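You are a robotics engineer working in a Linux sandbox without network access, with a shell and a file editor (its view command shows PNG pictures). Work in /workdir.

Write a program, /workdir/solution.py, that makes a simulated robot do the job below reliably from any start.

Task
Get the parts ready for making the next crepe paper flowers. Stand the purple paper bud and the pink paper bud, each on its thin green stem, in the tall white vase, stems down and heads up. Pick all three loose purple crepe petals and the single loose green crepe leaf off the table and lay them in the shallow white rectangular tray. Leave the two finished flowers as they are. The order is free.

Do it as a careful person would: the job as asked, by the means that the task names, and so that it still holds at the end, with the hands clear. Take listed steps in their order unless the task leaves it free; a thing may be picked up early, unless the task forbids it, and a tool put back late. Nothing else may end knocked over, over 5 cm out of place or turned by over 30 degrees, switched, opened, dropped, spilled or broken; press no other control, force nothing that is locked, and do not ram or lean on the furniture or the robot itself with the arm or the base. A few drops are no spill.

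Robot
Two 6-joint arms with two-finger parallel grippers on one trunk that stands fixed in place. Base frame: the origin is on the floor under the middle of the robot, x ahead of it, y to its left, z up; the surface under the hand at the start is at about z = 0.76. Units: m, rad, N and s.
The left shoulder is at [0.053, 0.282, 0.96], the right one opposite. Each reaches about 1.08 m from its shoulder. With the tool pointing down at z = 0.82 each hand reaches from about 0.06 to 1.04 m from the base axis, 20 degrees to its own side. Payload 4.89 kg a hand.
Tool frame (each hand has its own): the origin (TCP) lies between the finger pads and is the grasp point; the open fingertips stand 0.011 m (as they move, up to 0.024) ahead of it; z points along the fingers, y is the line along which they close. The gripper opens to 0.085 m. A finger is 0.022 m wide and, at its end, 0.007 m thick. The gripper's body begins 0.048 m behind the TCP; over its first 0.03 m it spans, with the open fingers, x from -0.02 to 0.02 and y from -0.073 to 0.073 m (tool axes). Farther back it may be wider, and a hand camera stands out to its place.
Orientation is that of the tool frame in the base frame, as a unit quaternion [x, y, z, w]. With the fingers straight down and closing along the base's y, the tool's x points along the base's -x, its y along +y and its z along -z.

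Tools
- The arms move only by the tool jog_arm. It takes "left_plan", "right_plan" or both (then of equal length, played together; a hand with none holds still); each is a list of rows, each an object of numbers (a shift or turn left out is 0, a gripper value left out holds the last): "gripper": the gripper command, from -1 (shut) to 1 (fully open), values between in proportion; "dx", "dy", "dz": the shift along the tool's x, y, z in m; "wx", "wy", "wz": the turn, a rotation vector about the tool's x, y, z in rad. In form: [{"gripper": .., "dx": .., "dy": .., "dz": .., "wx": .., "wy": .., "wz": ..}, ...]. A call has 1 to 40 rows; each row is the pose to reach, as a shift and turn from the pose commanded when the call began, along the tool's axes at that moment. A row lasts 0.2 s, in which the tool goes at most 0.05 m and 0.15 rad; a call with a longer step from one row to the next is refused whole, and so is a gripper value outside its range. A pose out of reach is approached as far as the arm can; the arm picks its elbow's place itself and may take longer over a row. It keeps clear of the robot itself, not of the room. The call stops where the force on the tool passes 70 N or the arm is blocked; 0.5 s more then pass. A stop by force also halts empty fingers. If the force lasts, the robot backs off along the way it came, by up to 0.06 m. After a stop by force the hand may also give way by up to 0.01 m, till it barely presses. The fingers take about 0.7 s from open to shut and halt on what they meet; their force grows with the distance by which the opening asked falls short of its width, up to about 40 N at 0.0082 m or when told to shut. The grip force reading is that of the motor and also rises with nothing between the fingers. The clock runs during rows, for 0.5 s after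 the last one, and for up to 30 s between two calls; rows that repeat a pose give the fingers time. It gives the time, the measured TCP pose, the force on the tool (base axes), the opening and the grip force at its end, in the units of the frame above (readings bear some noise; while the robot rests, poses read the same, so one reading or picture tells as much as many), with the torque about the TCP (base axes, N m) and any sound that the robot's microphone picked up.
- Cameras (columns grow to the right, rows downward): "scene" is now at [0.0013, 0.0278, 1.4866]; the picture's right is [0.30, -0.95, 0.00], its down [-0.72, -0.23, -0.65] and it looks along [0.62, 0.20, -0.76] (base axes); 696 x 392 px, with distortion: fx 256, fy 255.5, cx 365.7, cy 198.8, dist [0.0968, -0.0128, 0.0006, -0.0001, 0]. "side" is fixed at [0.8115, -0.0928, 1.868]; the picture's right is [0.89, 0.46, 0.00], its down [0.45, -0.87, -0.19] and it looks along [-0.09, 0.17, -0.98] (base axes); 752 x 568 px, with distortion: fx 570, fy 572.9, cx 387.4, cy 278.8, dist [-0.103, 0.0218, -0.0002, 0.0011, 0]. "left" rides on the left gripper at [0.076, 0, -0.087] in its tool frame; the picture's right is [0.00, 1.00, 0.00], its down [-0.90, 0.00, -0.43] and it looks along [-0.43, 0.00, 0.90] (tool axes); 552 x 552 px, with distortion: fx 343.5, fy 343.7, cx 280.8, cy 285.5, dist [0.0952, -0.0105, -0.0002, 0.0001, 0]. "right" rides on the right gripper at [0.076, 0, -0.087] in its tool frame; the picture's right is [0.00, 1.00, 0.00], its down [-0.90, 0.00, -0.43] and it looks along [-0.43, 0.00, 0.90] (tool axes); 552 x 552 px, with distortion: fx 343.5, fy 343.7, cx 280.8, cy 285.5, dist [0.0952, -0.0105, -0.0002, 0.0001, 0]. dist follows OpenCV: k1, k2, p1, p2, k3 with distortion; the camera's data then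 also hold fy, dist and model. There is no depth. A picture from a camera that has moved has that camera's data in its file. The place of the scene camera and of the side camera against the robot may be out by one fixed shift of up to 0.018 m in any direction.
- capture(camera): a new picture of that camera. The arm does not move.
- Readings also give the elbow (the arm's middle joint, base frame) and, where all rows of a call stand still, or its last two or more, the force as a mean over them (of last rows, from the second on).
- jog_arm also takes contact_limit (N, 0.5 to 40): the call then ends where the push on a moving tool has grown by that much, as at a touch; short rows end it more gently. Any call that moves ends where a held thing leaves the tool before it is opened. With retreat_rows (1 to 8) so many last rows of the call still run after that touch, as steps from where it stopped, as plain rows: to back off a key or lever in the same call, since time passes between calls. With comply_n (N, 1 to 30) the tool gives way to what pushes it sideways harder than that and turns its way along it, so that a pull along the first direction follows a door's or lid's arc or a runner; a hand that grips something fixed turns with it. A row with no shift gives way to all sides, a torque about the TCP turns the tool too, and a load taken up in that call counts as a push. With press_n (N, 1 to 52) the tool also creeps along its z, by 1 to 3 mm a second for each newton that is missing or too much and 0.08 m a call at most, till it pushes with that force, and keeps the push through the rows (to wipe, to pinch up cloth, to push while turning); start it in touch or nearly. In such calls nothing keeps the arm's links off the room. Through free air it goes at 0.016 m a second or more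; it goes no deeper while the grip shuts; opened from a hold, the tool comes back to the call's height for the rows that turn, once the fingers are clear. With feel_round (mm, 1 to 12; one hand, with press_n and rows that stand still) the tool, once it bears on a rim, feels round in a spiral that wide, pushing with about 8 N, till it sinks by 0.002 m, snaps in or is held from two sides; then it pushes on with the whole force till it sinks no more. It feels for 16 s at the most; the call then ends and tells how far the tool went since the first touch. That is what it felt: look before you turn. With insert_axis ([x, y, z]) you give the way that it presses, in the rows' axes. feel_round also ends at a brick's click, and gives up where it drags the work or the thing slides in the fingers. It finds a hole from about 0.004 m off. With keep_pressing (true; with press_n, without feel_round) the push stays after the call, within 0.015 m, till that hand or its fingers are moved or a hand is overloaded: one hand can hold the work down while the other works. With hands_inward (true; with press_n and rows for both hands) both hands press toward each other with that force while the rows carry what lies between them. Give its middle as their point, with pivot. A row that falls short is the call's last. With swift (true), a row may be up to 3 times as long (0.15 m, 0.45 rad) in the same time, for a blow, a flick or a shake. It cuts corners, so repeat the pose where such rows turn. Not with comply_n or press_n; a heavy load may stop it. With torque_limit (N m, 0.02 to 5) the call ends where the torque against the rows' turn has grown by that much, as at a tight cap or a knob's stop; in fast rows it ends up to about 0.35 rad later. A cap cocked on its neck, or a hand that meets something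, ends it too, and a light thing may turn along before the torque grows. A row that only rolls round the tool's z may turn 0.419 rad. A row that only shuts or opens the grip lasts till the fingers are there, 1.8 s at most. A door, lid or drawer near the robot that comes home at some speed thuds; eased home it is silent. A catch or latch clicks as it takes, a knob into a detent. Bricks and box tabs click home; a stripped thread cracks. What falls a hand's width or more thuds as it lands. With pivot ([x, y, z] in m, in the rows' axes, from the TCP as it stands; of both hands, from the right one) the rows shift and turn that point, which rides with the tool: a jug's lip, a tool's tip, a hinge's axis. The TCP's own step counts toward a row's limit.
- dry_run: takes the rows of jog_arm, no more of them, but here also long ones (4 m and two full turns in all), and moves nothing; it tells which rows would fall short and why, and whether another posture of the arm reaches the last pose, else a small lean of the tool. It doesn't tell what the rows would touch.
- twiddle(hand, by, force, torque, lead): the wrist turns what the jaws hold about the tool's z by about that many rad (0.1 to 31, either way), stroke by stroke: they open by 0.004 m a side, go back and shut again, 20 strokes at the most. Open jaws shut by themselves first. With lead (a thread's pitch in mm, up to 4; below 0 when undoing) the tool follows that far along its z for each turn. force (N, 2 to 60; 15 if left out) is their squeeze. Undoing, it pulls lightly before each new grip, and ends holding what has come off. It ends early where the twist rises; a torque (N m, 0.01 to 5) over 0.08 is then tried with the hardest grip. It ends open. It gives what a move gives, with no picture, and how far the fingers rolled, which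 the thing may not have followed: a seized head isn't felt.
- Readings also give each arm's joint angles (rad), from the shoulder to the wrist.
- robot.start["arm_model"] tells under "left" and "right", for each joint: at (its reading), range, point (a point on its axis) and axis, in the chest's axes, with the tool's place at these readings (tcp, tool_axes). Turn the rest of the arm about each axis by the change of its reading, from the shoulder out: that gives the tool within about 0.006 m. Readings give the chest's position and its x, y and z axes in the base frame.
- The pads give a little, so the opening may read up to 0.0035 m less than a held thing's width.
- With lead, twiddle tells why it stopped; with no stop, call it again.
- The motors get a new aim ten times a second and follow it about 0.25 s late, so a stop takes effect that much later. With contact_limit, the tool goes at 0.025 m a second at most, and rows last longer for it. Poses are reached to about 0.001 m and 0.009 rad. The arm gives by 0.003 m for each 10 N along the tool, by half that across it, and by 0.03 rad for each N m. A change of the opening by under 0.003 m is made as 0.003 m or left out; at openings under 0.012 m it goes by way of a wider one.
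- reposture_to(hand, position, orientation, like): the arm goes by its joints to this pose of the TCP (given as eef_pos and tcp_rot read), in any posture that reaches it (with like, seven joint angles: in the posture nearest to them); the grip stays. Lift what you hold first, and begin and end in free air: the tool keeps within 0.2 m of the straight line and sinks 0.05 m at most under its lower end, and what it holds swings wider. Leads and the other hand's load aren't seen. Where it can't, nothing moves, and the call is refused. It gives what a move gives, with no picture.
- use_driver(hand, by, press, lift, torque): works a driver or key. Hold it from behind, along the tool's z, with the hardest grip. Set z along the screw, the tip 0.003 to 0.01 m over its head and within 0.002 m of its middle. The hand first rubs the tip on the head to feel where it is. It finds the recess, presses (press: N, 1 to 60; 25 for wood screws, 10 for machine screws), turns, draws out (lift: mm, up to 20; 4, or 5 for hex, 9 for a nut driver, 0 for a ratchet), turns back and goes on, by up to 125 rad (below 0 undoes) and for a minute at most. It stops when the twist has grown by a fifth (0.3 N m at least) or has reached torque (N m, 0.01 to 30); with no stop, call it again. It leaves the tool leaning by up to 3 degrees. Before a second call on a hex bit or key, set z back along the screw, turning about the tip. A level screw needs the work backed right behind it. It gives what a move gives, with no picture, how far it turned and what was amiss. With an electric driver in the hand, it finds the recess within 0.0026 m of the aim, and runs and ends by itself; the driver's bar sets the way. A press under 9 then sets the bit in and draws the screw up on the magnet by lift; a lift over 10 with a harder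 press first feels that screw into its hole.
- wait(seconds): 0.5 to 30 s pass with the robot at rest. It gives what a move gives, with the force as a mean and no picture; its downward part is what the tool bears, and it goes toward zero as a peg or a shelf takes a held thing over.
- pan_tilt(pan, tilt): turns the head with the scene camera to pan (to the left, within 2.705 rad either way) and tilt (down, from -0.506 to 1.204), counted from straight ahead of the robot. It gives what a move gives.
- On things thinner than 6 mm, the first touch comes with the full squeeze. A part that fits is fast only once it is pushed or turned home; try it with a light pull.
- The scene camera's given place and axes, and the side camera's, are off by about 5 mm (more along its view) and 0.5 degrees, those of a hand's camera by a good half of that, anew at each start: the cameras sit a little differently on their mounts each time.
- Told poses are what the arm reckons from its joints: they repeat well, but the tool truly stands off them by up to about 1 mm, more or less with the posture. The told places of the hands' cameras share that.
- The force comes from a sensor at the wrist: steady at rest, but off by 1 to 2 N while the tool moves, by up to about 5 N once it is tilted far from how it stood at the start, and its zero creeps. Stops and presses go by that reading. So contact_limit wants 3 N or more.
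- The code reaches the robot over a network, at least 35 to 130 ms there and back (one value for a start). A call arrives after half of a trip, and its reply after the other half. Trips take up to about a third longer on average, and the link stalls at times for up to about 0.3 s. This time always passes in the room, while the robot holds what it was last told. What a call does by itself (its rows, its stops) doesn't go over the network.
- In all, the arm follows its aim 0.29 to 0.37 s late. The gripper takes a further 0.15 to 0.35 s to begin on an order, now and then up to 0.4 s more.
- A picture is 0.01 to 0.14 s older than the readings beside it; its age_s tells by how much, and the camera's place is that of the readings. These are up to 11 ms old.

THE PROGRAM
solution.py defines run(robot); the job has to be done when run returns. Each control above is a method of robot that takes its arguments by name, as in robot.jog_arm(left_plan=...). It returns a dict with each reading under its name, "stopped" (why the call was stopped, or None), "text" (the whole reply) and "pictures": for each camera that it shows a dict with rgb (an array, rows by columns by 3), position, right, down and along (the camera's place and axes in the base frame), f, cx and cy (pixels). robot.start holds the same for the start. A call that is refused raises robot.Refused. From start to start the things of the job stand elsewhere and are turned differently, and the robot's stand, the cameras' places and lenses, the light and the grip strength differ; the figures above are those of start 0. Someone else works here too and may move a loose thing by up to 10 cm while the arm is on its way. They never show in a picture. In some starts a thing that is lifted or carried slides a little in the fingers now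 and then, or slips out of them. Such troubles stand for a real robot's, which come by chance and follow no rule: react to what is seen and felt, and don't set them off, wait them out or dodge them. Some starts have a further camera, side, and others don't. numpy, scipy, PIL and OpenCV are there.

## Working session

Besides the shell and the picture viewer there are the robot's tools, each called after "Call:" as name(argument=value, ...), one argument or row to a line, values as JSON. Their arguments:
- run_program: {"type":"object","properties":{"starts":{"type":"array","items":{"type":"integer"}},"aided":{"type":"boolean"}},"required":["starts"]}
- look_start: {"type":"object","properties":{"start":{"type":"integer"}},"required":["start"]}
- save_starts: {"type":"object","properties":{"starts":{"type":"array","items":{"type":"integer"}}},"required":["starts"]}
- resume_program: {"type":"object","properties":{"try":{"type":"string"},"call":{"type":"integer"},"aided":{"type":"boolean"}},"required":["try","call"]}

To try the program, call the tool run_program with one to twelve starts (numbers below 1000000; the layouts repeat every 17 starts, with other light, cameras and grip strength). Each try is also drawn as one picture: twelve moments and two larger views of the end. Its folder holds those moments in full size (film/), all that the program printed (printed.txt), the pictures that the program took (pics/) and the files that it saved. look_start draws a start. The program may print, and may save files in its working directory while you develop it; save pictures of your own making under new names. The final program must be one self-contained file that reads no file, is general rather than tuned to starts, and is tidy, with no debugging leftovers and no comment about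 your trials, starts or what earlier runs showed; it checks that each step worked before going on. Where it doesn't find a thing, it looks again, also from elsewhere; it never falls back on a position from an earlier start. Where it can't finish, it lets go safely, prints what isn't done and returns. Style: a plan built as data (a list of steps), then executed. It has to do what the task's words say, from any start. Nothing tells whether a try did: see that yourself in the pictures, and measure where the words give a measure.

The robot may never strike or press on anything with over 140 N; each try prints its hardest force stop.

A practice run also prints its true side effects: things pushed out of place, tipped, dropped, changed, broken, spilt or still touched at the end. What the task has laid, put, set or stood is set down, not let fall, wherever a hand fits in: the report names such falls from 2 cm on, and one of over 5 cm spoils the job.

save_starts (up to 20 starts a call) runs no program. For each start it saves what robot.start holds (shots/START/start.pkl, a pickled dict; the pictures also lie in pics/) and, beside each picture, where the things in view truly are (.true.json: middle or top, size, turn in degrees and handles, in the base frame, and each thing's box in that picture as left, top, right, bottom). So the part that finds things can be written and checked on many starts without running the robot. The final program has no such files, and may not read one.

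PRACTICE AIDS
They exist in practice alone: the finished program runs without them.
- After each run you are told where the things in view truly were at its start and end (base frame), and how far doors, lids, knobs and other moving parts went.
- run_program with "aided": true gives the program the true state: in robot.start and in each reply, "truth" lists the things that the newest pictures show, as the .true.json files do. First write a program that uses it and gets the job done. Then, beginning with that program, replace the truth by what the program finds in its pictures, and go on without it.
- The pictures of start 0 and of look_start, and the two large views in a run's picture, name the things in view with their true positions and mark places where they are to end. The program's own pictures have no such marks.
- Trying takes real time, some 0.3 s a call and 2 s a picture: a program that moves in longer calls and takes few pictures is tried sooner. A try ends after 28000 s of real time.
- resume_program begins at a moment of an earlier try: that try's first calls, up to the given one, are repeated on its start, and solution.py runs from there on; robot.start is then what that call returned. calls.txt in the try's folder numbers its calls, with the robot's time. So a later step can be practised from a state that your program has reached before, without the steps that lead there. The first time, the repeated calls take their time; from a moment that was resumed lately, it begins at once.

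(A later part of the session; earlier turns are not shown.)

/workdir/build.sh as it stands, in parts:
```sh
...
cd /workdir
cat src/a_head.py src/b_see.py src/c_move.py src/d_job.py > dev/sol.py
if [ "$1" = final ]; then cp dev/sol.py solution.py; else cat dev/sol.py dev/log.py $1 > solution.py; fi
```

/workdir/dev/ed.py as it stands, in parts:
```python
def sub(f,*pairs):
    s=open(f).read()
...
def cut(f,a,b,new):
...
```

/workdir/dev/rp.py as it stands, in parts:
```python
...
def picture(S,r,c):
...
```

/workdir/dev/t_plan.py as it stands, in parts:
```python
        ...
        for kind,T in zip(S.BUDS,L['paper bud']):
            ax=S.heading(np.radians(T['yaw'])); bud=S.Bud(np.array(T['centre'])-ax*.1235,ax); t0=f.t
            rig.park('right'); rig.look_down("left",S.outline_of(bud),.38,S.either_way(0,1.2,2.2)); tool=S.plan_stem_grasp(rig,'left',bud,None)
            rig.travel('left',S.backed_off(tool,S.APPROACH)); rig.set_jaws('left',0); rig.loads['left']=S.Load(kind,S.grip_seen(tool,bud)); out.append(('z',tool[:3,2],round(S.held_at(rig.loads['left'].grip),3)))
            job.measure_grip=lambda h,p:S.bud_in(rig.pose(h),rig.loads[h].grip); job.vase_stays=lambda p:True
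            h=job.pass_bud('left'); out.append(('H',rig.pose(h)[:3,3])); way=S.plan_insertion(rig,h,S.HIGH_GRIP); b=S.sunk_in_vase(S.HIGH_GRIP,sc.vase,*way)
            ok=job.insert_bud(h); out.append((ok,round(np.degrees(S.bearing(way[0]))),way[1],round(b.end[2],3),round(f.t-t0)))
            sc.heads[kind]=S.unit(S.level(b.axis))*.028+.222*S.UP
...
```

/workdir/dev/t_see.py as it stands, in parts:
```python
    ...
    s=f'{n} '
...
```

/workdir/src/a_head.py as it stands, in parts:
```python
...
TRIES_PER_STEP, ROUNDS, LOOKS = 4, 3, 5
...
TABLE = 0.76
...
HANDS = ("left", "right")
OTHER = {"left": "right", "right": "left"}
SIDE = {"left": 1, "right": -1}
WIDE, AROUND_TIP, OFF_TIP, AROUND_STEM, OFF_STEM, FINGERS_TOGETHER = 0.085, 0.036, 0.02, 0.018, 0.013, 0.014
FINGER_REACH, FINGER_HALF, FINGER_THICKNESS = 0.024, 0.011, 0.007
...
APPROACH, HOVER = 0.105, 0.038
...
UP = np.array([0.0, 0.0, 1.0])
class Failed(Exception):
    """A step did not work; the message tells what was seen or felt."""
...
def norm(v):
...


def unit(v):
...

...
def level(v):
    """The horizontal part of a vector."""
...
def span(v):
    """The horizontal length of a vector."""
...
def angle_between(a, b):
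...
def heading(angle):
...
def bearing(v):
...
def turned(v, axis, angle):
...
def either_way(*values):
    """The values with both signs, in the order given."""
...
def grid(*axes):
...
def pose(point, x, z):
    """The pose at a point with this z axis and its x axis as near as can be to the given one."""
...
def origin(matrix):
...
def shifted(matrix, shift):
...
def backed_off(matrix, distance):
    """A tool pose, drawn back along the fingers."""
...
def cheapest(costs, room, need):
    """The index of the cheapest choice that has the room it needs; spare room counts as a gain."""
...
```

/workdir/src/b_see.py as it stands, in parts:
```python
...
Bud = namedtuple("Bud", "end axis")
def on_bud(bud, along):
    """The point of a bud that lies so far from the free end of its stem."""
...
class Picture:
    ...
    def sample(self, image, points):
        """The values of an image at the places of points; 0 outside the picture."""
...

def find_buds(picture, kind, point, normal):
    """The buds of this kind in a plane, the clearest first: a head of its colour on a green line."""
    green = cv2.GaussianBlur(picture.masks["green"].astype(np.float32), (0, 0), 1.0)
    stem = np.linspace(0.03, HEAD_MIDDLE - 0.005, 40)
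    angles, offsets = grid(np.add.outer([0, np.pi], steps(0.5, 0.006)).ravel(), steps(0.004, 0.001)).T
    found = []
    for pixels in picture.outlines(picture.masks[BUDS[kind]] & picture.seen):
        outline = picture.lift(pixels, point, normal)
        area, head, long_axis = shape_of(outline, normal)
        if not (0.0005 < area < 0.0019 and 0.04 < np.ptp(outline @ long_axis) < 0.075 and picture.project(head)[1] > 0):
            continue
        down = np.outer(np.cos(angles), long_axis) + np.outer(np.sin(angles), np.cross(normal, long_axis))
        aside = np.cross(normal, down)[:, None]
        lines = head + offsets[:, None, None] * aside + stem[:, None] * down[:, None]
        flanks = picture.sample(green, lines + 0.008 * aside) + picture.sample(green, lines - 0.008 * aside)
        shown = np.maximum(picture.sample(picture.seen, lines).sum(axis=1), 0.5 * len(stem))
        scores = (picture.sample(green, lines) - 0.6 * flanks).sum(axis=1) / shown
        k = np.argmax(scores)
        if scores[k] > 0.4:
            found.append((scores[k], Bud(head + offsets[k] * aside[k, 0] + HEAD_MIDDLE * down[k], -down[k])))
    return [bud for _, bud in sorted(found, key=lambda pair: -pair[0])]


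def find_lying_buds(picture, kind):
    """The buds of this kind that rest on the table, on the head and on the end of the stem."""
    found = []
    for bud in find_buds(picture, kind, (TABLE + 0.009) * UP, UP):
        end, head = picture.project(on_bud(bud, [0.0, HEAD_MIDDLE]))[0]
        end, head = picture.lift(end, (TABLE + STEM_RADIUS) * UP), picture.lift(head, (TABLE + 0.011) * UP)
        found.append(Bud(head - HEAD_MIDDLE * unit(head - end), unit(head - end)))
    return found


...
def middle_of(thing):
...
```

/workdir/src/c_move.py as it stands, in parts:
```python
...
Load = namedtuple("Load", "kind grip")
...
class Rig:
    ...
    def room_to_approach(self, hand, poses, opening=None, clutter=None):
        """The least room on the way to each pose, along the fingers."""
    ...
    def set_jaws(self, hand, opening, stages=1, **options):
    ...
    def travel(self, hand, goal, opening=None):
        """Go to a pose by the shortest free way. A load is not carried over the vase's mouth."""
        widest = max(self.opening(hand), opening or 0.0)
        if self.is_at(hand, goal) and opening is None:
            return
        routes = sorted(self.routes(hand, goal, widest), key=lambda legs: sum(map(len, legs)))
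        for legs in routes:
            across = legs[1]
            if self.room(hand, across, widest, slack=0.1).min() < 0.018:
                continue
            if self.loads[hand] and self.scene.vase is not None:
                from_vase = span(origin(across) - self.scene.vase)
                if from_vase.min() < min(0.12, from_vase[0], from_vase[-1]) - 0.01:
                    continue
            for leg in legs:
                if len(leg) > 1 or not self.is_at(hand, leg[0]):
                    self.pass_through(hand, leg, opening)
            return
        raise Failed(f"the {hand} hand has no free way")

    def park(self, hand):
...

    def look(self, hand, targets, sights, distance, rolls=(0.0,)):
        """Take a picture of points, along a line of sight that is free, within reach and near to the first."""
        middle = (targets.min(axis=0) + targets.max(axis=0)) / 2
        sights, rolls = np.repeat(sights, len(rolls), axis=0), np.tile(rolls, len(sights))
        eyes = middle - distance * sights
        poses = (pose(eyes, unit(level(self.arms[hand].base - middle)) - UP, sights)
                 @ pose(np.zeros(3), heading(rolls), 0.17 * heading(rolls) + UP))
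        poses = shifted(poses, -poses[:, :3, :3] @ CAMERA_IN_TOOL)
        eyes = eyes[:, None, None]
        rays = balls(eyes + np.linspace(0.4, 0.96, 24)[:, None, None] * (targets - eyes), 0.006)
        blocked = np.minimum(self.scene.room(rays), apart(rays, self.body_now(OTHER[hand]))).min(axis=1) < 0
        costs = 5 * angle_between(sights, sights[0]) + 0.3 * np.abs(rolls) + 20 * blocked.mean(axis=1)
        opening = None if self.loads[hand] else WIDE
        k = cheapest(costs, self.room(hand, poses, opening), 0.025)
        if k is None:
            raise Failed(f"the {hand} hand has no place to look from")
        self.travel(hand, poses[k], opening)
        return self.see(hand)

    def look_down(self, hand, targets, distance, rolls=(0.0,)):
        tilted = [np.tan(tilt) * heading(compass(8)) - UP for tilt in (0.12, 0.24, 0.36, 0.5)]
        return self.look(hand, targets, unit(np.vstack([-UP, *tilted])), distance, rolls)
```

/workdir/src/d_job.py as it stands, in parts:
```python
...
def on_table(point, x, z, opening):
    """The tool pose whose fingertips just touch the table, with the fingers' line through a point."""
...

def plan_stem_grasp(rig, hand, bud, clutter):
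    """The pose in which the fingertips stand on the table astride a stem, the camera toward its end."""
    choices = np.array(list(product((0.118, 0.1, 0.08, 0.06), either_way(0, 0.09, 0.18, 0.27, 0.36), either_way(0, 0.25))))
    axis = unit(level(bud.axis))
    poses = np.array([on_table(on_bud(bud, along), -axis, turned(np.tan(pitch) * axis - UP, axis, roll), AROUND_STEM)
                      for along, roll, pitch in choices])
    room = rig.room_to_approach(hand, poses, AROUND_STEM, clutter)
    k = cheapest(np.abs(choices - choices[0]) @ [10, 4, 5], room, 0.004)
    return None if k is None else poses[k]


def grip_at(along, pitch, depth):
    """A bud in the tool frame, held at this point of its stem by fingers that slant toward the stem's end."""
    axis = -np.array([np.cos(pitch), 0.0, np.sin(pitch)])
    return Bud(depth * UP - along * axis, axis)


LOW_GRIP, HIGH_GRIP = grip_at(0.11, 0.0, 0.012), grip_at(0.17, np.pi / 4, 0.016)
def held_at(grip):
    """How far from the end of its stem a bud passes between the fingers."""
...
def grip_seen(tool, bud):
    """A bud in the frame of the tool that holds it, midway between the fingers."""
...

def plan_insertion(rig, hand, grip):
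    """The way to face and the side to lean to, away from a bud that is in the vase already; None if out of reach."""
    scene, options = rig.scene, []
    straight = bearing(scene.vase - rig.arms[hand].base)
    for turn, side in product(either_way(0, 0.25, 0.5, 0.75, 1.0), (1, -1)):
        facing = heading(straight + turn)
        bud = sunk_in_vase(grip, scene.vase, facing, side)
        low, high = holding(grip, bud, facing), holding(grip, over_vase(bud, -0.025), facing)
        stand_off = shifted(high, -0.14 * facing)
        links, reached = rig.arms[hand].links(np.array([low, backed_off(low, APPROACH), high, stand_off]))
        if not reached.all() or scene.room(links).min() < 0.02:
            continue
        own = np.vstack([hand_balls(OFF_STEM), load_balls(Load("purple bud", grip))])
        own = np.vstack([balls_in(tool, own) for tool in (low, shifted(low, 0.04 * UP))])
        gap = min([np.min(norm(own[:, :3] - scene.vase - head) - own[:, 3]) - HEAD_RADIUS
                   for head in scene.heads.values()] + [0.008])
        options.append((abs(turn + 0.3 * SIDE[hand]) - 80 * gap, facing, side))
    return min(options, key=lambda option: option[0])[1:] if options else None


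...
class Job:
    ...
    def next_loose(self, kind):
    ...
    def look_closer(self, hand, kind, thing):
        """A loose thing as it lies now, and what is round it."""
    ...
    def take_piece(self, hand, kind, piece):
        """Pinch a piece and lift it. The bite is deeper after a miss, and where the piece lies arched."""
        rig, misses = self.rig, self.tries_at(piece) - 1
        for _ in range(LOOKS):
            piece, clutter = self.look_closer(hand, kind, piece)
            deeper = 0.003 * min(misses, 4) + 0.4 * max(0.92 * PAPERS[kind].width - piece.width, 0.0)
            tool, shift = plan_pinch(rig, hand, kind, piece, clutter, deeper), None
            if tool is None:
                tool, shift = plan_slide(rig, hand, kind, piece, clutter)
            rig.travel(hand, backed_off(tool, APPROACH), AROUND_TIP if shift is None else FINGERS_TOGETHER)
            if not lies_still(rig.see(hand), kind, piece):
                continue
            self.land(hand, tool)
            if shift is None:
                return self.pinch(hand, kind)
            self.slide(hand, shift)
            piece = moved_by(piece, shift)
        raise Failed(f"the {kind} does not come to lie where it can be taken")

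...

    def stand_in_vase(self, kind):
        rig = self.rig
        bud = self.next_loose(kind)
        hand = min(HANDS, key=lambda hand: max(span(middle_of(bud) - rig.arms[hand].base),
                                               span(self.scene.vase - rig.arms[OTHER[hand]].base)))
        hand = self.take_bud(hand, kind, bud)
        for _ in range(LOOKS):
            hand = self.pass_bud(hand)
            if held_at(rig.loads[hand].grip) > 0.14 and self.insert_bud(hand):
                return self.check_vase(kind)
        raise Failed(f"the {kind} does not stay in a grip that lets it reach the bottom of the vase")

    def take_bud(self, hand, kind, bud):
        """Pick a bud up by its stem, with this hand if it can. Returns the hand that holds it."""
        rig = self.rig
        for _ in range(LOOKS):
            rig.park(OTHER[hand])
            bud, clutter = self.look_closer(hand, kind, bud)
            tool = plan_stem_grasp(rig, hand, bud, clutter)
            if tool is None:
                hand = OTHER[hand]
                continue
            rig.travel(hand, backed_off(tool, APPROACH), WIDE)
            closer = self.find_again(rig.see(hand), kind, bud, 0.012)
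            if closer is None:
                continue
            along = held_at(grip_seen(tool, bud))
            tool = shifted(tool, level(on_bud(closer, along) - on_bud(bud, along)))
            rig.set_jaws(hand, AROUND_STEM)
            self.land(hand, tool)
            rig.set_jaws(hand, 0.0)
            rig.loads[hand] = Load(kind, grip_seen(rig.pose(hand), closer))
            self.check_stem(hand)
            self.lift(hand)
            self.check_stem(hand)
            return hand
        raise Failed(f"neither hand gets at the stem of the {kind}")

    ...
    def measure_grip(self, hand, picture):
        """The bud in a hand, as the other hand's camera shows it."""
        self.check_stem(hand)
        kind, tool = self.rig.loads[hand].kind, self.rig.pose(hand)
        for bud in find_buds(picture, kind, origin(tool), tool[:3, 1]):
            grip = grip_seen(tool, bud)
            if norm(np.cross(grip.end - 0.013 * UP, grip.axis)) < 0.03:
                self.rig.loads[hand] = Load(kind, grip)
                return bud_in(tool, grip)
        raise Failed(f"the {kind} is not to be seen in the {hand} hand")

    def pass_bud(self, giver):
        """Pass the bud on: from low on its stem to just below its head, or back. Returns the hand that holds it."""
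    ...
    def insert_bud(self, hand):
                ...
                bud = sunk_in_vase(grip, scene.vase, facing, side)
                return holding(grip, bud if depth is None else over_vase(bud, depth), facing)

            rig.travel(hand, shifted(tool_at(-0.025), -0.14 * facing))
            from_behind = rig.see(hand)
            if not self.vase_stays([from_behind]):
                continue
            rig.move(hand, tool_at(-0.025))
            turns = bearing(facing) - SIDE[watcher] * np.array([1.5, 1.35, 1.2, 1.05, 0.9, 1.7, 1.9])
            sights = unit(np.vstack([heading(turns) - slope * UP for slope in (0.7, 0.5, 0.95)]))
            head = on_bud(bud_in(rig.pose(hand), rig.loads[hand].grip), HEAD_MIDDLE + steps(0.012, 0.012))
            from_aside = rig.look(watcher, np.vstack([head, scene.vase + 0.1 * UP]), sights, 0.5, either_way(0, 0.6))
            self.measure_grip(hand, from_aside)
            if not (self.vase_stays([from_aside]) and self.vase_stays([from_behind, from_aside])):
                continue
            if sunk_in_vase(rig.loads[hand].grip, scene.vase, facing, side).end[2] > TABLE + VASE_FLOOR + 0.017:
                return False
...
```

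View /tmp/m.png

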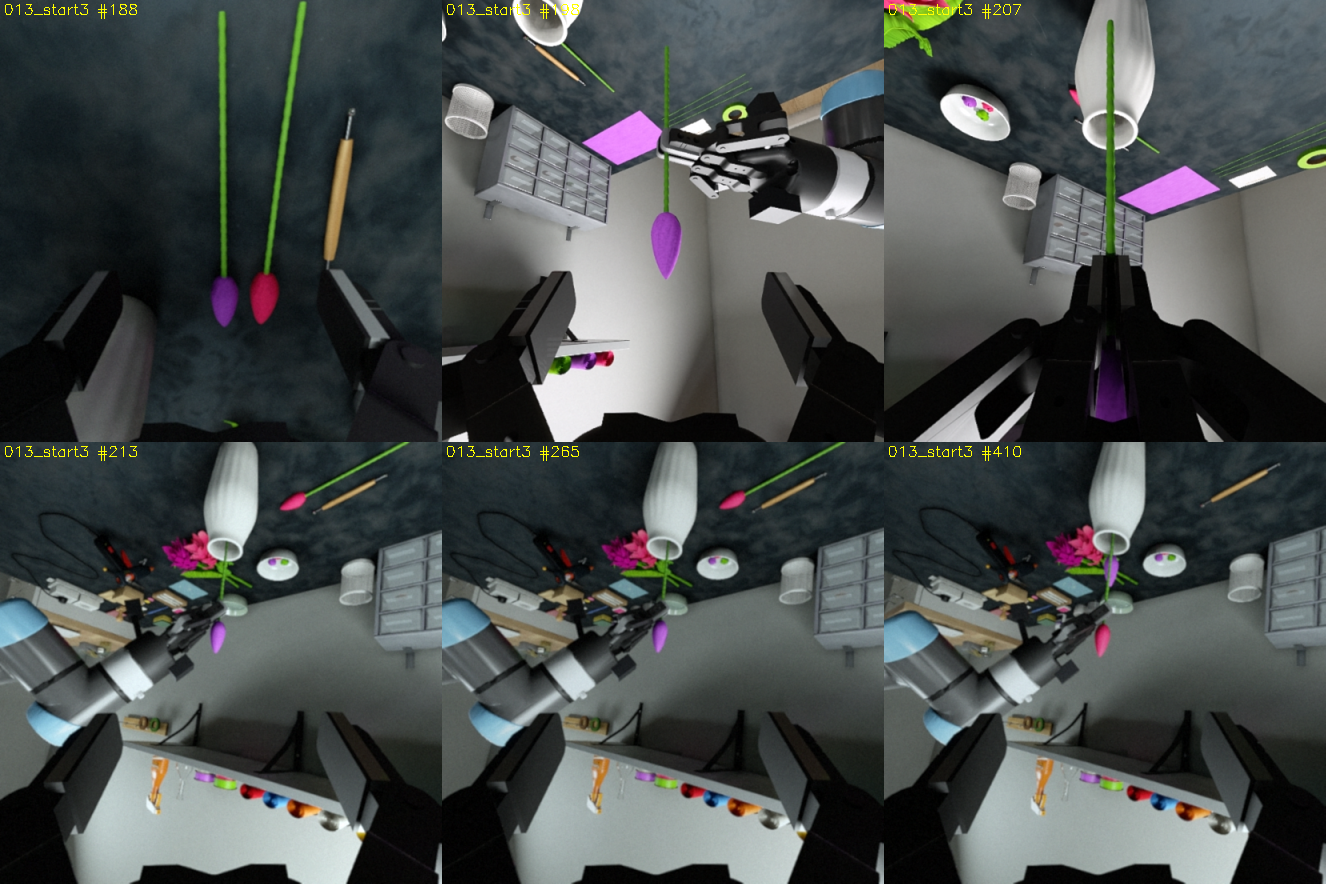

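```bash
cd /workdir && python - <<'E'
import sys; sys.path.insert(0,'dev')
from ed import sub,cut
sub('src/b_see.py',
("def find_buds(picture, kind, point, normal):","def find_buds(picture, kind, point, normal, least_shown):"),
("""        flanks = picture.sample(green, lines + 0.008 * aside) + picture.sample(green, lines - 0.008 * aside)
""","""        flanks = np.maximum(picture.sample(green, lines + 0.008 * aside), picture.sample(green, lines - 0.008 * aside))
"""),
("""        scores = (picture.sample(green, lines) - 0.6 * flanks).sum(axis=1) / shown
        k = np.argmax(scores)
        if scores[k] > 0.4:
""","""        scores = (picture.sample(green, lines) * (1 - flanks)).sum(axis=1) / shown - 0.3 * np.abs(np.sin(angles))
        k = np.argmax(scores)
        if scores[k] > least_shown:
"""),
("(TABLE + 0.009) * UP, UP):","(TABLE + 0.009) * UP, UP, 0.4):"))
sub('src/a_head.py',("0.085, 0.036, 0.02, 0.018, 0.013, 0.014","0.085, 0.036, 0.02, 0.014, 0.013, 0.014"))
cut('src/c_move.py','    def look(self','        poses = shifted(poses, -poses','''    def look(self, hand, targets, sights, rolls=(0.0,)):
        """Take a picture of points, along a line of sight that is free, within reach and near to the first."""
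        middle = (targets.min(axis=0) + targets.max(axis=0)) / 2
        sights, rolls = np.repeat(sights, len(rolls), axis=0), np.tile(rolls, len(sights))
        eyes = middle - sights
        poses = (pose(eyes, unit(level(self.arms[hand].base - middle)) - UP, sights)
                 @ pose(np.zeros(3), heading(rolls), 0.17 * heading(rolls) + UP))
''')
sub('src/c_move.py',
("costs = 5 * angle_between(sights, sights[0]) + 0.3","costs = 5 * norm(sights - sights[0]) / norm(sights[0]) + 0.3"),
("unit(np.vstack([-UP, *tilted])), distance, rolls)","distance * unit(np.vstack([-UP, *tilted])), rolls)"),
('''        routes = sorted(''','''        if self.room(hand, goal[None], opening)[0] < 0:
            raise Failed(f"the {hand} hand has no room where it is to go")
        routes = sorted('''))
cut('src/d_job.py','def plan_stem_grasp','def grip_at','''def plan_stem_grasp(rig, bud, clutter):
    """The hand to take a bud, and the pose in which its fingertips stand astride the stem, the camera toward its end.

    The other hand has to reach the vase. Leaning fingers close higher up, so the stem must lie high enough there.
    """
    choices = grid([0.118, 0.1, 0.08, 0.06], either_way(0, 0.09, 0.18, 0.225, 0.27, 0.32), either_way(0, 0.25))
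    axis = unit(level(bud.axis))
    poses = np.array([on_table(on_bud(bud, along), -axis, turned(np.tan(pitch) * axis - UP, axis, roll), AROUND_STEM)
                      for along, roll, pitch in choices])
    tip_height = (AROUND_STEM / 2 + FINGER_THICKNESS) * np.abs(np.sin(choices[:, 1]))
    under_stem = on_bud(bud, choices[:, 0])[:, 2] - TABLE - tip_height
    costs = np.abs(choices - choices[0]) @ [10, 4, 5] + 600 * np.maximum(0.004 - under_stem, 0)
    hands = [hand for hand in HANDS if plan_insertion(rig, OTHER[hand], HIGH_GRIP)] or HANDS
    costs = [costs + 2 * span(middle_of(bud) - rig.arms[hand].base) for hand in hands]
    room = [rig.room_to_approach(hand, poses, AROUND_STEM, clutter) for hand in hands]
    k = cheapest(np.ravel(costs), np.ravel(room), 0.004)
    if k is None:
        raise Failed("neither hand gets at the stem")
    return hands[k // len(poses)], poses[k % len(poses)]


''')
cut('src/d_job.py','    def stand_in_vase','        for _ in range(LOOKS):\n            hand = self.pass_bud','''    def stand_in_vase(self, kind):
        rig = self.rig
        hand = self.take_bud(kind, self.next_loose(kind))
''')
cut('src/d_job.py','    def take_bud','            rig.travel(hand, backed_off(tool, APPROACH), WIDE)','''    def take_bud(self, kind, bud):
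        """Pick a bud up by its stem. Returns the hand that holds it."""
        rig = self.rig
        hand, _ = plan_stem_grasp(rig, bud, None)
        for _ in range(LOOKS):
            rig.park(OTHER[hand])
            bud, clutter = self.look_closer(hand, kind, bud)
            hand, tool = plan_stem_grasp(rig, bud, clutter)
            rig.park(OTHER[hand])
''')
sub('src/d_job.py',
('f"neither hand gets at the stem of the {kind}"','f"the {kind} does not stay where it was seen"'),
("find_buds(picture, kind, origin(tool), tool[:3, 1]):","find_buds(picture, kind, origin(tool), tool[:3, 1], 0.1):"),
("""            turns = bearing(facing) - SIDE[watcher] * np.array([1.5, 1.35, 1.2, 1.05, 0.9, 1.7, 1.9])
            sights = unit(np.vstack([heading(turns) - slope * UP for slope in (0.7, 0.5, 0.95)]))
""",""),
("""rig.look(watcher, np.vstack([head, scene.vase + 0.1 * UP]), sights, 0.5, either_way(0, 0.6))""",
"""rig.look(watcher, np.vstack([head, scene.vase + 0.1 * UP]),
                                  side_views(facing, SIDE[watcher]), either_way(0, 0.6))"""),
('''def plan_insertion(''','''def side_views(facing, side):
    """Lines of sight across a held bud, the best one first."""
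    turns, slopes, distances = grid(1.5 + np.array(either_way(*np.arange(24) * 0.13)), (0.7, 0.5, 0.95, 1.3), (0.5, 0.42, 0.34)).T
    sights = unit(heading(bearing(facing) - side * turns) - np.outer(slopes, UP))
    return (distances[:, None] * sights)[np.abs(sights @ np.cross(UP, facing)) > 0.5]


def plan_insertion('''))
sub('dev/t_plan.py',("tool=S.plan_stem_grasp(rig,'left',bud,None)","H,tool=S.plan_stem_grasp(rig,bud,None); rig.park(S.OTHER[H])"),
("rig.travel('left',S.backed_off(tool,S.APPROACH)); rig.set_jaws('left',0); rig.loads['left']=S.Load(kind,S.grip_seen(tool,bud)); out.append(('z',tool[:3,2],round(S.held_at(rig.loads['left'].grip),3)))","rig.travel(H,S.backed_off(tool,S.APPROACH)); rig.set_jaws(H,0); rig.loads[H]=S.Load(kind,S.grip_seen(tool,bud)); out.append(f'{H} z{tool[0,2]:.2f} at{S.held_at(rig.loads[H].grip):.3f}')"),
("h=job.pass_bud('left'); out.append(('H',rig.pose(h)[:3,3]));","h=job.pass_bud(H);"),
("ax=S.heading(np.radians(T['yaw'])); bud=S.Bud(np.array(T['centre'])-ax*.1235,ax)","ax=S.heading(np.radians(T['yaw']))+0.04*S.UP; bud=S.Bud(np.array(T['centre'])-ax*.1235,ax)"),
("out.append((ok,round(np.degrees(S.bearing(way[0]))),way[1],round(b.end[2],3),round(f.t-t0)))","out.append(f'{ok} face{np.degrees(S.bearing(way[0])):.0f} end{b.end[2]:.3f} inc{abs(rig.pose(S.OTHER[h])[:3,2]@np.cross(S.UP,way[0])):.2f} t{f.t-t0:.0f} |')"))
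E
./build.sh; python dev/t_plan.py; cat > /tmp/t.py <<'E'
import sys,pickle; sys.path[:0]=['/workdir','/workdir/dev']
import numpy as np, sol as S, rp
np.set_printoptions(precision=3,suppress=True,linewidth=200)
n=np.cross(S.UP,[0.752,0.6592,0])
for c,k in ((210,'purple bud'),(213,'purple bud'),(265,'purple bud'),(410,'pink bud')):
    p=rp.picture(S,'013_start3',c)
    for least in (0.05,0.1,0.15,0.2,0.3,0.4,0.5): 
        b=S.find_buds(p,k,np.array([0.7736,-0.0494,1.07]),n,least)
        if b: last=(least,b)
    print(c,last)
E
python /tmp/t.py; python dev/t_see.py | tail -8
```

```text
0 left z0.09 at0.118 True face34 end0.774 inc0.81 t46 | left z0.18 at0.118 True face20 end0.774 inc0.82 t48 |
1 right z0.09 at0.118 True face-63 end0.774 inc0.75 t52 | left z0.22 at0.118 True face30 end0.774 inc0.81 t46 |
2 left z0.09 at0.118 True face29 end0.774 inc0.81 t45 | left z0.18 at0.118 True face15 end0.774 inc0.81 t46 |
3 left z0.00 at0.118 True face41 end0.774 inc0.81 t46 | left z0.09 at0.118 True face27 end0.774 inc0.81 t50 |
4 left z0.00 at0.118 True face41 end0.774 inc0.81 t44 | left z0.00 at0.118 True face27 end0.774 inc0.81 t46 |
5 left z0.00 at0.118 True face42 end0.774 inc0.80 t43 | left z0.00 at0.118 True face28 end0.774 inc0.81 t45 |
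6 left z0.09 at0.118 True face41 end0.774 inc0.81 t44 | left z0.18 at0.118 True face27 end0.774 inc0.81 t46 |
7 left z0.09 at0.118 True face34 end0.774 inc0.81 t43 | left z0.18 at0.118 True face20 end0.774 inc0.81 t45 |
8 left z0.00 at0.118 True face39 end0.774 inc0.81 t45 | left z0.00 at0.118 True face24 end0.774 inc0.81 t46 |
9 left z0.00 at0.118 True face28 end0.774 inc0.81 t47 | left z0.00 at0.118 True face14 end0.774 inc0.82 t48 |
10 left z0.00 at0.118 True face22 end0.774 inc0.81 t46 | left z0.00 at0.118 True face8 end0.774 inc0.81 t46 |
11 left z0.09 at0.118 True face34 end0.774 inc0.81 t45 | left z0.18 at0.118 True face19 end0.774 inc0.81 t46 |
12 left z0.00 at0.118 True face38 end0.774 inc0.81 t44 | left z0.09 at0.118 True face23 end0.774 inc0.81 t46 |
13 left z0.00 at0.118 True face80 end0.774 inc0.36 t46 | left z0.00 at0.118 True face80 end0.774 inc0.36 t48 |
14 left z0.00 at0.118 True face46 end0.774 inc0.81 t46 | left z0.09 at0.080 True face32 end0.774 inc0.81 t51 |
15 left z0.09 at0.118 True face41 end0.774 inc0.81 t46 | left z0.09 at0.080 True face26 end0.774 inc0.81 t49 |
16 left z0.09 at0.118 True face31 end0.774 inc0.81 t45 | left z0.18 at0.118 True face17 end0.774 inc0.81 t45 |
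210 (0.5, [Bud(end=array([ 0.779, -0.044,  0.975]), axis=array([0.042, 0.037, 0.998]))])
213 (0.2, [Bud(end=array([ 0.774, -0.049,  0.895]), axis=array([0.033, 0.029, 0.999]))])
265 (0.2, [Bud(end=array([ 0.777, -0.046,  0.895]), axis=array([0.028, 0.025, 0.999]))])
410 (0.3, [Bud(end=array([ 0.774, -0.049,  0.905]), axis=array([0.025, 0.022, 0.999]))])
38  petal [2 3 2] fp0 e9 44-47 leaf [1] fp0 e5 38-38 pur 3,2 pin 3,2,3
39  petal [2 2 3] fp0 e12 45-47 leaf [1] fp0 e11 40-40 pur 5,3 pin 5,3
43  petal [2 2 2] fp0 e11 44-47 leaf [1] fp0 e6 38-38 pur 4,10,6,7 pin 10,5,7
44  petal [2 3 3] fp0 e5 45-48 leaf [1] fp0 e2 39-39 pur 4,4 pin 4,3,3
46  petal [2 3 2] fp0 e5 45-47 leaf [1] fp0 e4 39-39 pur 2,1 pin 2,2
47  petal [2 2 2] fp0 e2 44-47 leaf [1] fp0 e2 38-38 pur 0,1 pin 1,2
48  petal [2 3 3] fp0 e9 46-48 leaf [1] fp0 e6 40-40 pur 4,2 pin 2,3
49  petal [2 2 2] fp0 e5 46-48 leaf [1] fp0 e2 39-39 pur 1 pin 5,3
```

Call:
run_program(
  starts=[1,3,13,5,9,0],
  aided=true,
)

```text
start 1: the program ran to its end; ended at 375 s after 217 calls; force stops 0; side effects: none; picture: runs/017_start1/film.png
truly, at the start (base frame, m): paper bud middle [0.884, -0.024, 0.767], turned -88.0 degrees; tall vase middle [0.66, -0.251, 0.855], turned -66.0 degrees; paper bud middle [0.925, -0.019, 0.767], turned -91.0 degrees; crepe petal middle [0.837, -0.364, 0.761], its own corners [[0.824, -0.339, 0.762], [0.818, -0.379, 0.762], [0.853, -0.383, 0.762], [0.855, -0.342, 0.762]], 100% lying open; petal tray middle [0.537, 0.05, 0.771], turned -5.0 degrees; crepe petal middle [0.667, -0.118, 0.761], its own corners [[0.641, -0.13, 0.762], [0.681, -0.139, 0.762], [0.687, -0.103, 0.762], [0.646, -0.098, 0.761]], 100% lying open; crepe petal middle [0.763, 0.006, 0.761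], its own corners [[0.741, -0.012, 0.762], [0.781, -0.011, 0.762], [0.778, 0.025, 0.762], [0.738, 0.02, 0.761]], 100% lying open; crepe leaf middle [0.6, -0.4, 0.762], its own corners [[0.557, -0.414, 0.76], [0.631, -0.414, 0.76], [0.63, -0.386, 0.766], [0.556, -0.39, 0.766]], 100% lying open
truly, at the end (base frame, m): paper bud middle [0.661, -0.258, 0.887], turned -43.0 degrees; tall vase middle [0.66, -0.251, 0.855], turned -66.0 degrees; paper bud middle [0.672, -0.241, 0.89], turned -5.0 degrees; crepe petal middle [0.543, 0.054, 0.774], its own corners [[0.536, 0.08, 0.772], [0.527, 0.041, 0.767], [0.549, 0.035, 0.766], [0.562, 0.073, 0.77]], 85% lying open; petal tray middle [0.537, 0.05, 0.771], turned -5.0 degrees; crepe petal middle [0.497, 0.05, 0.777], its own corners [[0.503, 0.026, 0.767], [0.511, 0.066, 0.771], [0.49, 0.07, 0.773], [0.477, 0.031, 0.772]], 83% lying open; crepe petal middle [0.573, 0.034, 0.772], its own corners [[0.581, 0.008, 0.767], [0.59, 0.048, 0.766], [0.564, 0.055, 0.767], [0.553, 0.015, 0.767]], 94% lying open; crepe leaf middle [0.515, 0.052, 0.769], its own corners [[0.49, 0.016, 0.765], [0.546, 0.063, 0.77], [0.53, 0.082, 0.772], [0.474, 0.035, 0.769]], 100% lying open
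truly, parts that move: glue gun switch turns from -12 (shut) to 12 (open) degrees: -12 at the start, -12 to -12 on the way, -12 at the end; glue gun trigger turns from 0 (shut) to 18 (open) degrees: -0 at the start, -0 to -0 on the way, -0 at the end; wire stand turns from 0 (shut) to 95 (open) degrees: 0.1 at the start, 0.1 to 0.1 on the way, 0.1 at the end; pliers handle turns from 0 (shut) to 24 (open) degrees: 12 at the start, 12 to 12 on the way, 12 at the end; top right bits cabinet drawer slides from 0 (shut) to 94 (open) mm: 0 at the start, 0 to 0 on the way, 0 at the end; top third bits cabinet drawer slides from 0 (shut) to 94 (open) mm: 0 at the start, 0 to 0 on the way, 0 at the end; second right bits cabinet drawer slides from 0 (shut) to 94 (open) mm: 0 at the start, 0 to 0 on the way, 0 at the end
The petals and the leaf lie in the tray, and both buds stand in the vase.

start 3: the program ran to its end; ended at 410 s after 236 calls; force stops 0; side effects: none; picture: runs/017_start3/film.png
truly, at the start (base frame, m): paper bud middle [0.884, 0.076, 0.767], turned -88.0 degrees; tall vase middle [0.784, -0.054, 0.855], turned 74.0 degrees; paper bud middle [0.925, 0.081, 0.767], turned -91.0 degrees; crepe petal middle [0.837, -0.264, 0.761], its own corners [[0.824, -0.239, 0.762], [0.818, -0.279, 0.762], [0.853, -0.283, 0.762], [0.855, -0.242, 0.762]], 100% lying open; petal tray middle [0.449, 0.13, 0.771], turned 52.0 degrees; crepe petal middle [0.667, -0.018, 0.761], its own corners [[0.641, -0.03, 0.762], [0.681, -0.039, 0.762], [0.687, -0.003, 0.762], [0.646, 0.002, 0.761]], 100% lying open; crepe petal middle [0.763, 0.106, 0.761], its own corners [[0.741, 0.088, 0.762], [0.781, 0.089, 0.762], [0.778, 0.125, 0.762], [0.738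, 0.12, 0.761]], 100% lying open; crepe leaf middle [0.6, -0.3, 0.762], its own corners [[0.557, -0.314, 0.76], [0.631, -0.314, 0.76], [0.63, -0.286, 0.766], [0.556, -0.29, 0.766]], 100% lying open
truly, at the end (base frame, m): paper bud middle [0.79, -0.051, 0.887], turned 51.0 degrees; tall vase middle [0.784, -0.054, 0.855], turned 74.0 degrees; paper bud middle [0.786, -0.063, 0.887], turned -29.0 degrees; crepe petal middle [0.424, 0.1, 0.774], its own corners [[0.399, 0.102, 0.768], [0.434, 0.082, 0.768], [0.445, 0.1, 0.768], [0.412, 0.124, 0.769]], 85% lying open; petal tray middle [0.45, 0.129, 0.771], turned 51.0 degrees; crepe petal middle [0.442, 0.129, 0.779], its own corners [[0.416, 0.133, 0.771], [0.452, 0.113, 0.769], [0.463, 0.13, 0.775], [0.43, 0.154, 0.779]], 81% lying open; crepe petal middle [0.472, 0.173, 0.775], its own corners [[0.448, 0.184, 0.767], [0.475, 0.153, 0.769], [0.491, 0.165, 0.77], [0.469, 0.199, 0.767]], 80% lying open; crepe leaf middle [0.451, 0.132, 0.769], its own corners [[0.414, 0.108, 0.764], [0.484, 0.13, 0.771], [0.477, 0.15, 0.776], [0.407, 0.131, 0.77]], 100% lying open
truly, parts that move: glue gun switch turns from -12 (shut) to 12 (open) degrees: -12 at the start, -12 to -12 on the way, -12 at the end; glue gun trigger turns from 0 (shut) to 18 (open) degrees: -0 at the start, -0 to -0 on the way, -0 at the end; wire stand turns from 0 (shut) to 95 (open) degrees: 0.1 at the start, 0.1 to 0.1 on the way, 0.1 at the end; pliers handle turns from 0 (shut) to 24 (open) degrees: 12 at the start, 12 to 12 on the way, 12 at the end; top right bits cabinet drawer slides from 0 (shut) to 94 (open) mm: 0 at the start, 0 to 0 on the way, 0 at the end; second right bits cabinet drawer slides from 0 (shut) to 94 (open) mm: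 0 at the start, 0 to 0 on the way, 0 at the end; top third bits cabinet drawer slides from 0 (shut) to 94 (open) mm: 0 at the start, 0 to 0 on the way, 0 at the end
The petals and the leaf lie in the tray, and both buds stand in the vase.

start 13: the program ran to its end; ended at 371 s after 212 calls; force stops 0; side effects: none; picture: runs/017_start13/film.png
truly, at the start (base frame, m): paper bud middle [0.784, 0.026, 0.767], turned -88.0 degrees; tall vase middle [0.425, -0.149, 0.855], turned -15.0 degrees; paper bud middle [0.825, 0.031, 0.767], turned -91.0 degrees; crepe petal middle [0.737, -0.314, 0.761], its own corners [[0.724, -0.289, 0.762], [0.718, -0.329, 0.762], [0.753, -0.333, 0.762], [0.755, -0.292, 0.762]], 100% lying open; petal tray middle [0.486, 0.072, 0.771], turned -113.0 degrees; crepe petal middle [0.567, -0.068, 0.761], its own corners [[0.541, -0.08, 0.762], [0.581, -0.089, 0.762], [0.587, -0.053, 0.762], [0.546, -0.048, 0.761]], 100% lying open; crepe petal middle [0.663, 0.056, 0.761], its own corners [[0.641, 0.038, 0.762], [0.681, 0.039, 0.762], [0.678, 0.075, 0.762], [0.638, 0.07, 0.761]], 100% lying open; crepe leaf middle [0.5, -0.35, 0.762], its own corners [[0.457, -0.364, 0.76], [0.531, -0.364, 0.76], [0.53, -0.336, 0.766], [0.456, -0.34, 0.766]], 100% lying open; florist wire middle [0.66, 0.303, 0.761]
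truly, at the end (base frame, m): paper bud middle [0.425, -0.136, 0.89], turned 123.0 degrees; tall vase middle [0.425, -0.149, 0.855], turned -15.0 degrees; paper bud middle [0.434, -0.142, 0.889], turned 57.0 degrees; crepe petal middle [0.456, 0.032, 0.776], its own corners [[0.435, 0.02, 0.765], [0.475, 0.023, 0.772], [0.474, 0.045, 0.774], [0.433, 0.046, 0.768]], 84% lying open; petal tray middle [0.486, 0.072, 0.771], turned -113.0 degrees; crepe petal middle [0.472, 0.073, 0.778], its own corners [[0.449, 0.065, 0.767], [0.487, 0.057, 0.778], [0.493, 0.079, 0.776], [0.456, 0.091, 0.766]], 85% lying open; crepe petal middle [0.488, 0.103, 0.776], its own corners [[0.466, 0.092, 0.767], [0.506, 0.091, 0.772], [0.508, 0.11, 0.772], [0.468, 0.116, 0.765]], 75% lying open; crepe leaf middle [0.481, 0.078, 0.769], its own corners [[0.456, 0.042, 0.77], [0.512, 0.089, 0.776], [0.498, 0.107, 0.769], [0.44, 0.061, 0.764]], 100% lying open
truly, parts that move: glue gun trigger turns from 0 (shut) to 18 (open) degrees: -0 at the start, -0 to -0 on the way, -0 at the end; wire stand turns from 0 (shut) to 95 (open) degrees: 0.1 at the start, 0.1 to 0.1 on the way, 0.1 at the end; glue gun switch turns from -12 (shut) to 12 (open) degrees: -12 at the start, -12 to -12 on the way, -12 at the end; pliers handle turns from 0 (shut) to 24 (open) degrees: 12 at the start, 12 to 12 on the way, 12 at the end; top right bits cabinet drawer slides from 0 (shut) to 94 (open) mm: 0 at the start, 0 to 0 on the way, 0 at the end; second right bits cabinet drawer slides from 0 (shut) to 94 (open) mm: 0 at the start, 0 to 0 on the way, 0 at the end; third right bits cabinet drawer slides from 0 (shut) to 94 (open) mm: 0 at the start, 0 to 0 on the way, 0 at the end
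The petals and the leaf lie in the tray, and both buds stand in the vase.

start 5: the program ran to its end; ended at 362 s after 214 calls; force stops 0; side effects: none; picture: runs/017_start5/film.png
truly, at the start (base frame, m): paper bud middle [0.834, 0.176, 0.767], turned -88.0 degrees; tall vase middle [0.657, -0.103, 0.855], turned -37.0 degrees; paper bud middle [0.875, 0.181, 0.767], turned -91.0 degrees; crepe petal middle [0.787, -0.164, 0.761], its own corners [[0.774, -0.139, 0.762], [0.768, -0.179, 0.762], [0.803, -0.183, 0.762], [0.805, -0.142, 0.762]], 100% lying open; petal tray middle [0.417, 0.156, 0.771], turned -35.0 degrees; crepe petal middle [0.617, 0.082, 0.761], its own corners [[0.591, 0.07, 0.762], [0.631, 0.061, 0.762], [0.637, 0.097, 0.762], [0.596, 0.102, 0.761]], 100% lying open; crepe petal middle [0.713, 0.206, 0.761], its own corners [[0.691, 0.188, 0.762], [0.732, 0.189, 0.762], [0.728, 0.225, 0.762], [0.688, 0.22, 0.761]], 100% lying open; crepe leaf middle [0.55, -0.2, 0.762], its own corners [[0.507, -0.214, 0.76], [0.581, -0.214, 0.76], [0.58, -0.186, 0.766], [0.507, -0.19, 0.766]], 100% lying open
truly, at the end (base frame, m): paper bud middle [0.661, -0.099, 0.887], turned 58.0 degrees; tall vase middle [0.657, -0.103, 0.855], turned -37.0 degrees; paper bud middle [0.664, -0.109, 0.891], turned 67.0 degrees; crepe petal middle [0.439, 0.131, 0.775], its own corners [[0.43, 0.107, 0.768], [0.46, 0.135, 0.768], [0.445, 0.151, 0.769], [0.412, 0.127, 0.772]], 85% lying open; petal tray middle [0.417, 0.156, 0.771], turned -35.0 degrees; crepe petal middle [0.41, 0.15, 0.778], its own corners [[0.403, 0.125, 0.773], [0.43, 0.156, 0.771], [0.414, 0.17, 0.77], [0.384, 0.143, 0.774]], 83% lying open; crepe petal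 middle [0.389, 0.177, 0.78], its own corners [[0.385, 0.151, 0.79], [0.407, 0.178, 0.768], [0.388, 0.193, 0.765], [0.363, 0.169, 0.785]], 81% lying open; crepe leaf middle [0.426, 0.153, 0.77], its own corners [[0.382, 0.151, 0.772], [0.452, 0.133, 0.767], [0.457, 0.161, 0.767], [0.384, 0.171, 0.772]], 100% lying open
truly, parts that move: glue gun switch turns from -12 (shut) to 12 (open) degrees: -12 at the start, -12 to -12 on the way, -12 at the end; glue gun trigger turns from 0 (shut) to 18 (open) degrees: -0 at the start, -0 to -0 on the way, -0 at the end; wire stand turns from 0 (shut) to 95 (open) degrees: 0.1 at the start, 0.1 to 0.1 on the way, 0.1 at the end; pliers handle turns from 0 (shut) to 24 (open) degrees: 12 at the start, 12 to 12 on the way, 12 at the end; top right bits cabinet drawer slides from 0 (shut) to 94 (open) mm: 0 at the start, 0 to 0 on the way, 0 at the end; second right bits cabinet drawer slides from 0 (shut) to 94 (open) mm: 0 at the start, 0 to 0 on the way, 0 at the end; third right bits cabinet drawer slides from 0 (shut) to 94 (open) mm: 0 at the start, 0 to 0 on the way, 0 at the end
The petals and the leaf lie in the tray, and both buds stand in the vase.

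start 9: the program ran to its end; ended at 380 s after 219 calls; force stops 0; side effects: none; picture: runs/017_start9/film.png
truly, at the start (base frame, m): paper bud middle [0.784, -0.024, 0.767], turned -88.0 degrees; tall vase middle [0.858, -0.219, 0.855], turned 176.0 degrees; paper bud middle [0.825, -0.019, 0.767], turned -91.0 degrees; crepe petal middle [0.737, -0.364, 0.761], its own corners [[0.724, -0.339, 0.762], [0.718, -0.379, 0.762], [0.753, -0.383, 0.762], [0.755, -0.342, 0.762]], 100% lying open; petal tray middle [0.524, -0.248, 0.771], turned -12.0 degrees; crepe petal middle [0.567, -0.118, 0.761], its own corners [[0.541, -0.13, 0.762], [0.581, -0.139, 0.762], [0.587, -0.103, 0.762], [0.546, -0.098, 0.761]], 100% lying open; crepe petal middle [0.663, 0.006, 0.761], its own corners [[0.641, -0.012, 0.762], [0.681, -0.011, 0.762], [0.678, 0.025, 0.762], [0.638, 0.02, 0.761]], 100% lying open; crepe leaf middle [0.5, -0.4, 0.762], its own corners [[0.457, -0.414, 0.76], [0.531, -0.414, 0.76], [0.53, -0.386, 0.766], [0.456, -0.39, 0.766]], 100% lying open
truly, at the end (base frame, m): paper bud middle [0.867, -0.21, 0.89], turned 78.0 degrees; tall vase middle [0.858, -0.219, 0.855], turned 176.0 degrees; paper bud middle [0.867, -0.226, 0.888], turned 22.0 degrees; crepe petal middle [0.494, -0.242, 0.779], its own corners [[0.488, -0.216, 0.784], [0.477, -0.252, 0.768], [0.499, -0.258, 0.765], [0.514, -0.223, 0.78]], 84% lying open; petal tray middle [0.524, -0.248, 0.771], turned -12.0 degrees; crepe petal middle [0.518, -0.261, 0.775], its own corners [[0.519, -0.285, 0.765], [0.537, -0.249, 0.772], [0.517, -0.239, 0.772], [0.496, -0.273, 0.766]], 84% lying open; crepe petal middle [0.568, -0.257, 0.777], its own corners [[0.565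, -0.23, 0.778], [0.55, -0.267, 0.769], [0.571, -0.276, 0.765], [0.589, -0.24, 0.773]], 85% lying open; crepe leaf middle [0.522, -0.246, 0.769], its own corners [[0.482, -0.266, 0.764], [0.555, -0.252, 0.77], [0.55, -0.229, 0.775], [0.478, -0.242, 0.77]], 100% lying open
truly, parts that move: glue gun switch turns from -12 (shut) to 12 (open) degrees: -12 at the start, -12 to -12 on the way, -12 at the end; glue gun trigger turns from 0 (shut) to 18 (open) degrees: -0 at the start, -0 to -0 on the way, -0 at the end; wire stand turns from 0 (shut) to 95 (open) degrees: 0.1 at the start, 0.1 to 0.1 on the way, 0.1 at the end; pliers handle turns from 0 (shut) to 24 (open) degrees: 12 at the start, 12 to 12 on the way, 12 at the end; top right bits cabinet drawer slides from 0 (shut) to 94 (open) mm: 0 at the start, 0 to 0 on the way, 0 at the end; third third bits cabinet drawer slides from 0 (shut) to 94 (open) mm: 0 at the start, 0 to 0 on the way, 0 at the end; second right bits cabinet drawer slides from 0 (shut) to 94 (open) mm: 0 at the start, 0 to 0 on the way, 0 at the end; third right bits cabinet drawer slides from 0 (shut) to 94 (open) mm: 0 at the start, 0 to 0 on the way, 0 at the end
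The petals and the leaf lie in the tray, and both buds stand in the vase.

start 0: the program ran to its end; ended at 382 s after 226 calls; force stops 0; side effects: none; picture: runs/017_start0/film.png
truly, at the start (base frame, m): paper bud middle [0.934, 0.126, 0.767], turned -88.0 degrees; tall vase middle [0.99, -0.079, 0.855], turned -103.0 degrees; paper bud middle [0.975, 0.131, 0.767], turned -91.0 degrees; crepe petal middle [0.887, -0.214, 0.761], its own corners [[0.874, -0.189, 0.762], [0.868, -0.229, 0.762], [0.903, -0.233, 0.762], [0.905, -0.192, 0.762]], 100% lying open; petal tray middle [0.484, 0.07, 0.771], turned -147.0 degrees; crepe petal middle [0.717, 0.032, 0.761], its own corners [[0.691, 0.021, 0.762], [0.731, 0.011, 0.762], [0.737, 0.047, 0.762], [0.696, 0.052, 0.761]], 100% lying open; crepe petal middle [0.813, 0.156, 0.761], its own corners [[0.791, 0.138, 0.762], [0.831, 0.14, 0.762], [0.828, 0.175, 0.762], [0.788, 0.17, 0.761]], 100% lying open; crepe leaf middle [0.65, -0.25, 0.762], its own corners [[0.607, -0.264, 0.76], [0.681, -0.263, 0.76], [0.68, -0.236, 0.766], [0.607, -0.24, 0.766]], 100% lying open
truly, at the end (base frame, m): paper bud middle [0.987, -0.073, 0.887], turned 107.0 degrees; tall vase middle [0.99, -0.079, 0.855], turned -103.0 degrees; paper bud middle [1.003, -0.07, 0.89], turned 72.0 degrees; crepe petal middle [0.455, 0.044, 0.774], its own corners [[0.43, 0.052, 0.769], [0.459, 0.024, 0.767], [0.475, 0.039, 0.768], [0.449, 0.07, 0.77]], 87% lying open; petal tray middle [0.484, 0.07, 0.771], turned -147.0 degrees; crepe petal middle [0.476, 0.069, 0.781], its own corners [[0.453, 0.083, 0.776], [0.478, 0.053, 0.767], [0.495, 0.063, 0.774], [0.473, 0.096, 0.785]], 77% lying open; crepe petal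 middle [0.519, 0.103, 0.775], its own corners [[0.499, 0.119, 0.765], [0.515, 0.082, 0.772], [0.535, 0.089, 0.771], [0.523, 0.128, 0.765]], 81% lying open; crepe leaf middle [0.476, 0.073, 0.769], its own corners [[0.436, 0.056, 0.764], [0.508, 0.065, 0.772], [0.506, 0.083, 0.777], [0.433, 0.079, 0.773]], 95% lying open
truly, parts that move: glue gun switch turns from -12 (shut) to 12 (open) degrees: -12 at the start, -12 to -12 on the way, -12 at the end; glue gun trigger turns from 0 (shut) to 18 (open) degrees: -0 at the start, -0 to -0 on the way, -0 at the end; wire stand turns from 0 (shut) to 95 (open) degrees: 0.1 at the start, 0.1 to 0.1 on the way, 0.1 at the end; pliers handle turns from 0 (shut) to 24 (open) degrees: 12 at the start, 12 to 12 on the way, 12 at the end; top right bits cabinet drawer slides from 0 (shut) to 94 (open) mm: 0 at the start, 0 to 0 on the way, 0 at the end; bottom right bits cabinet drawer slides from 0 (shut) to 94 (open) mm: 0 at the start, 0 to 0 on the way, 0 at the end; second right bits cabinet drawer slides from 0 (shut) to 94 (open) mm: 0 at the start, 0 to 0 on the way, 0 at the end
The petals and the leaf lie in the tray, and both buds stand in the vase.
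```

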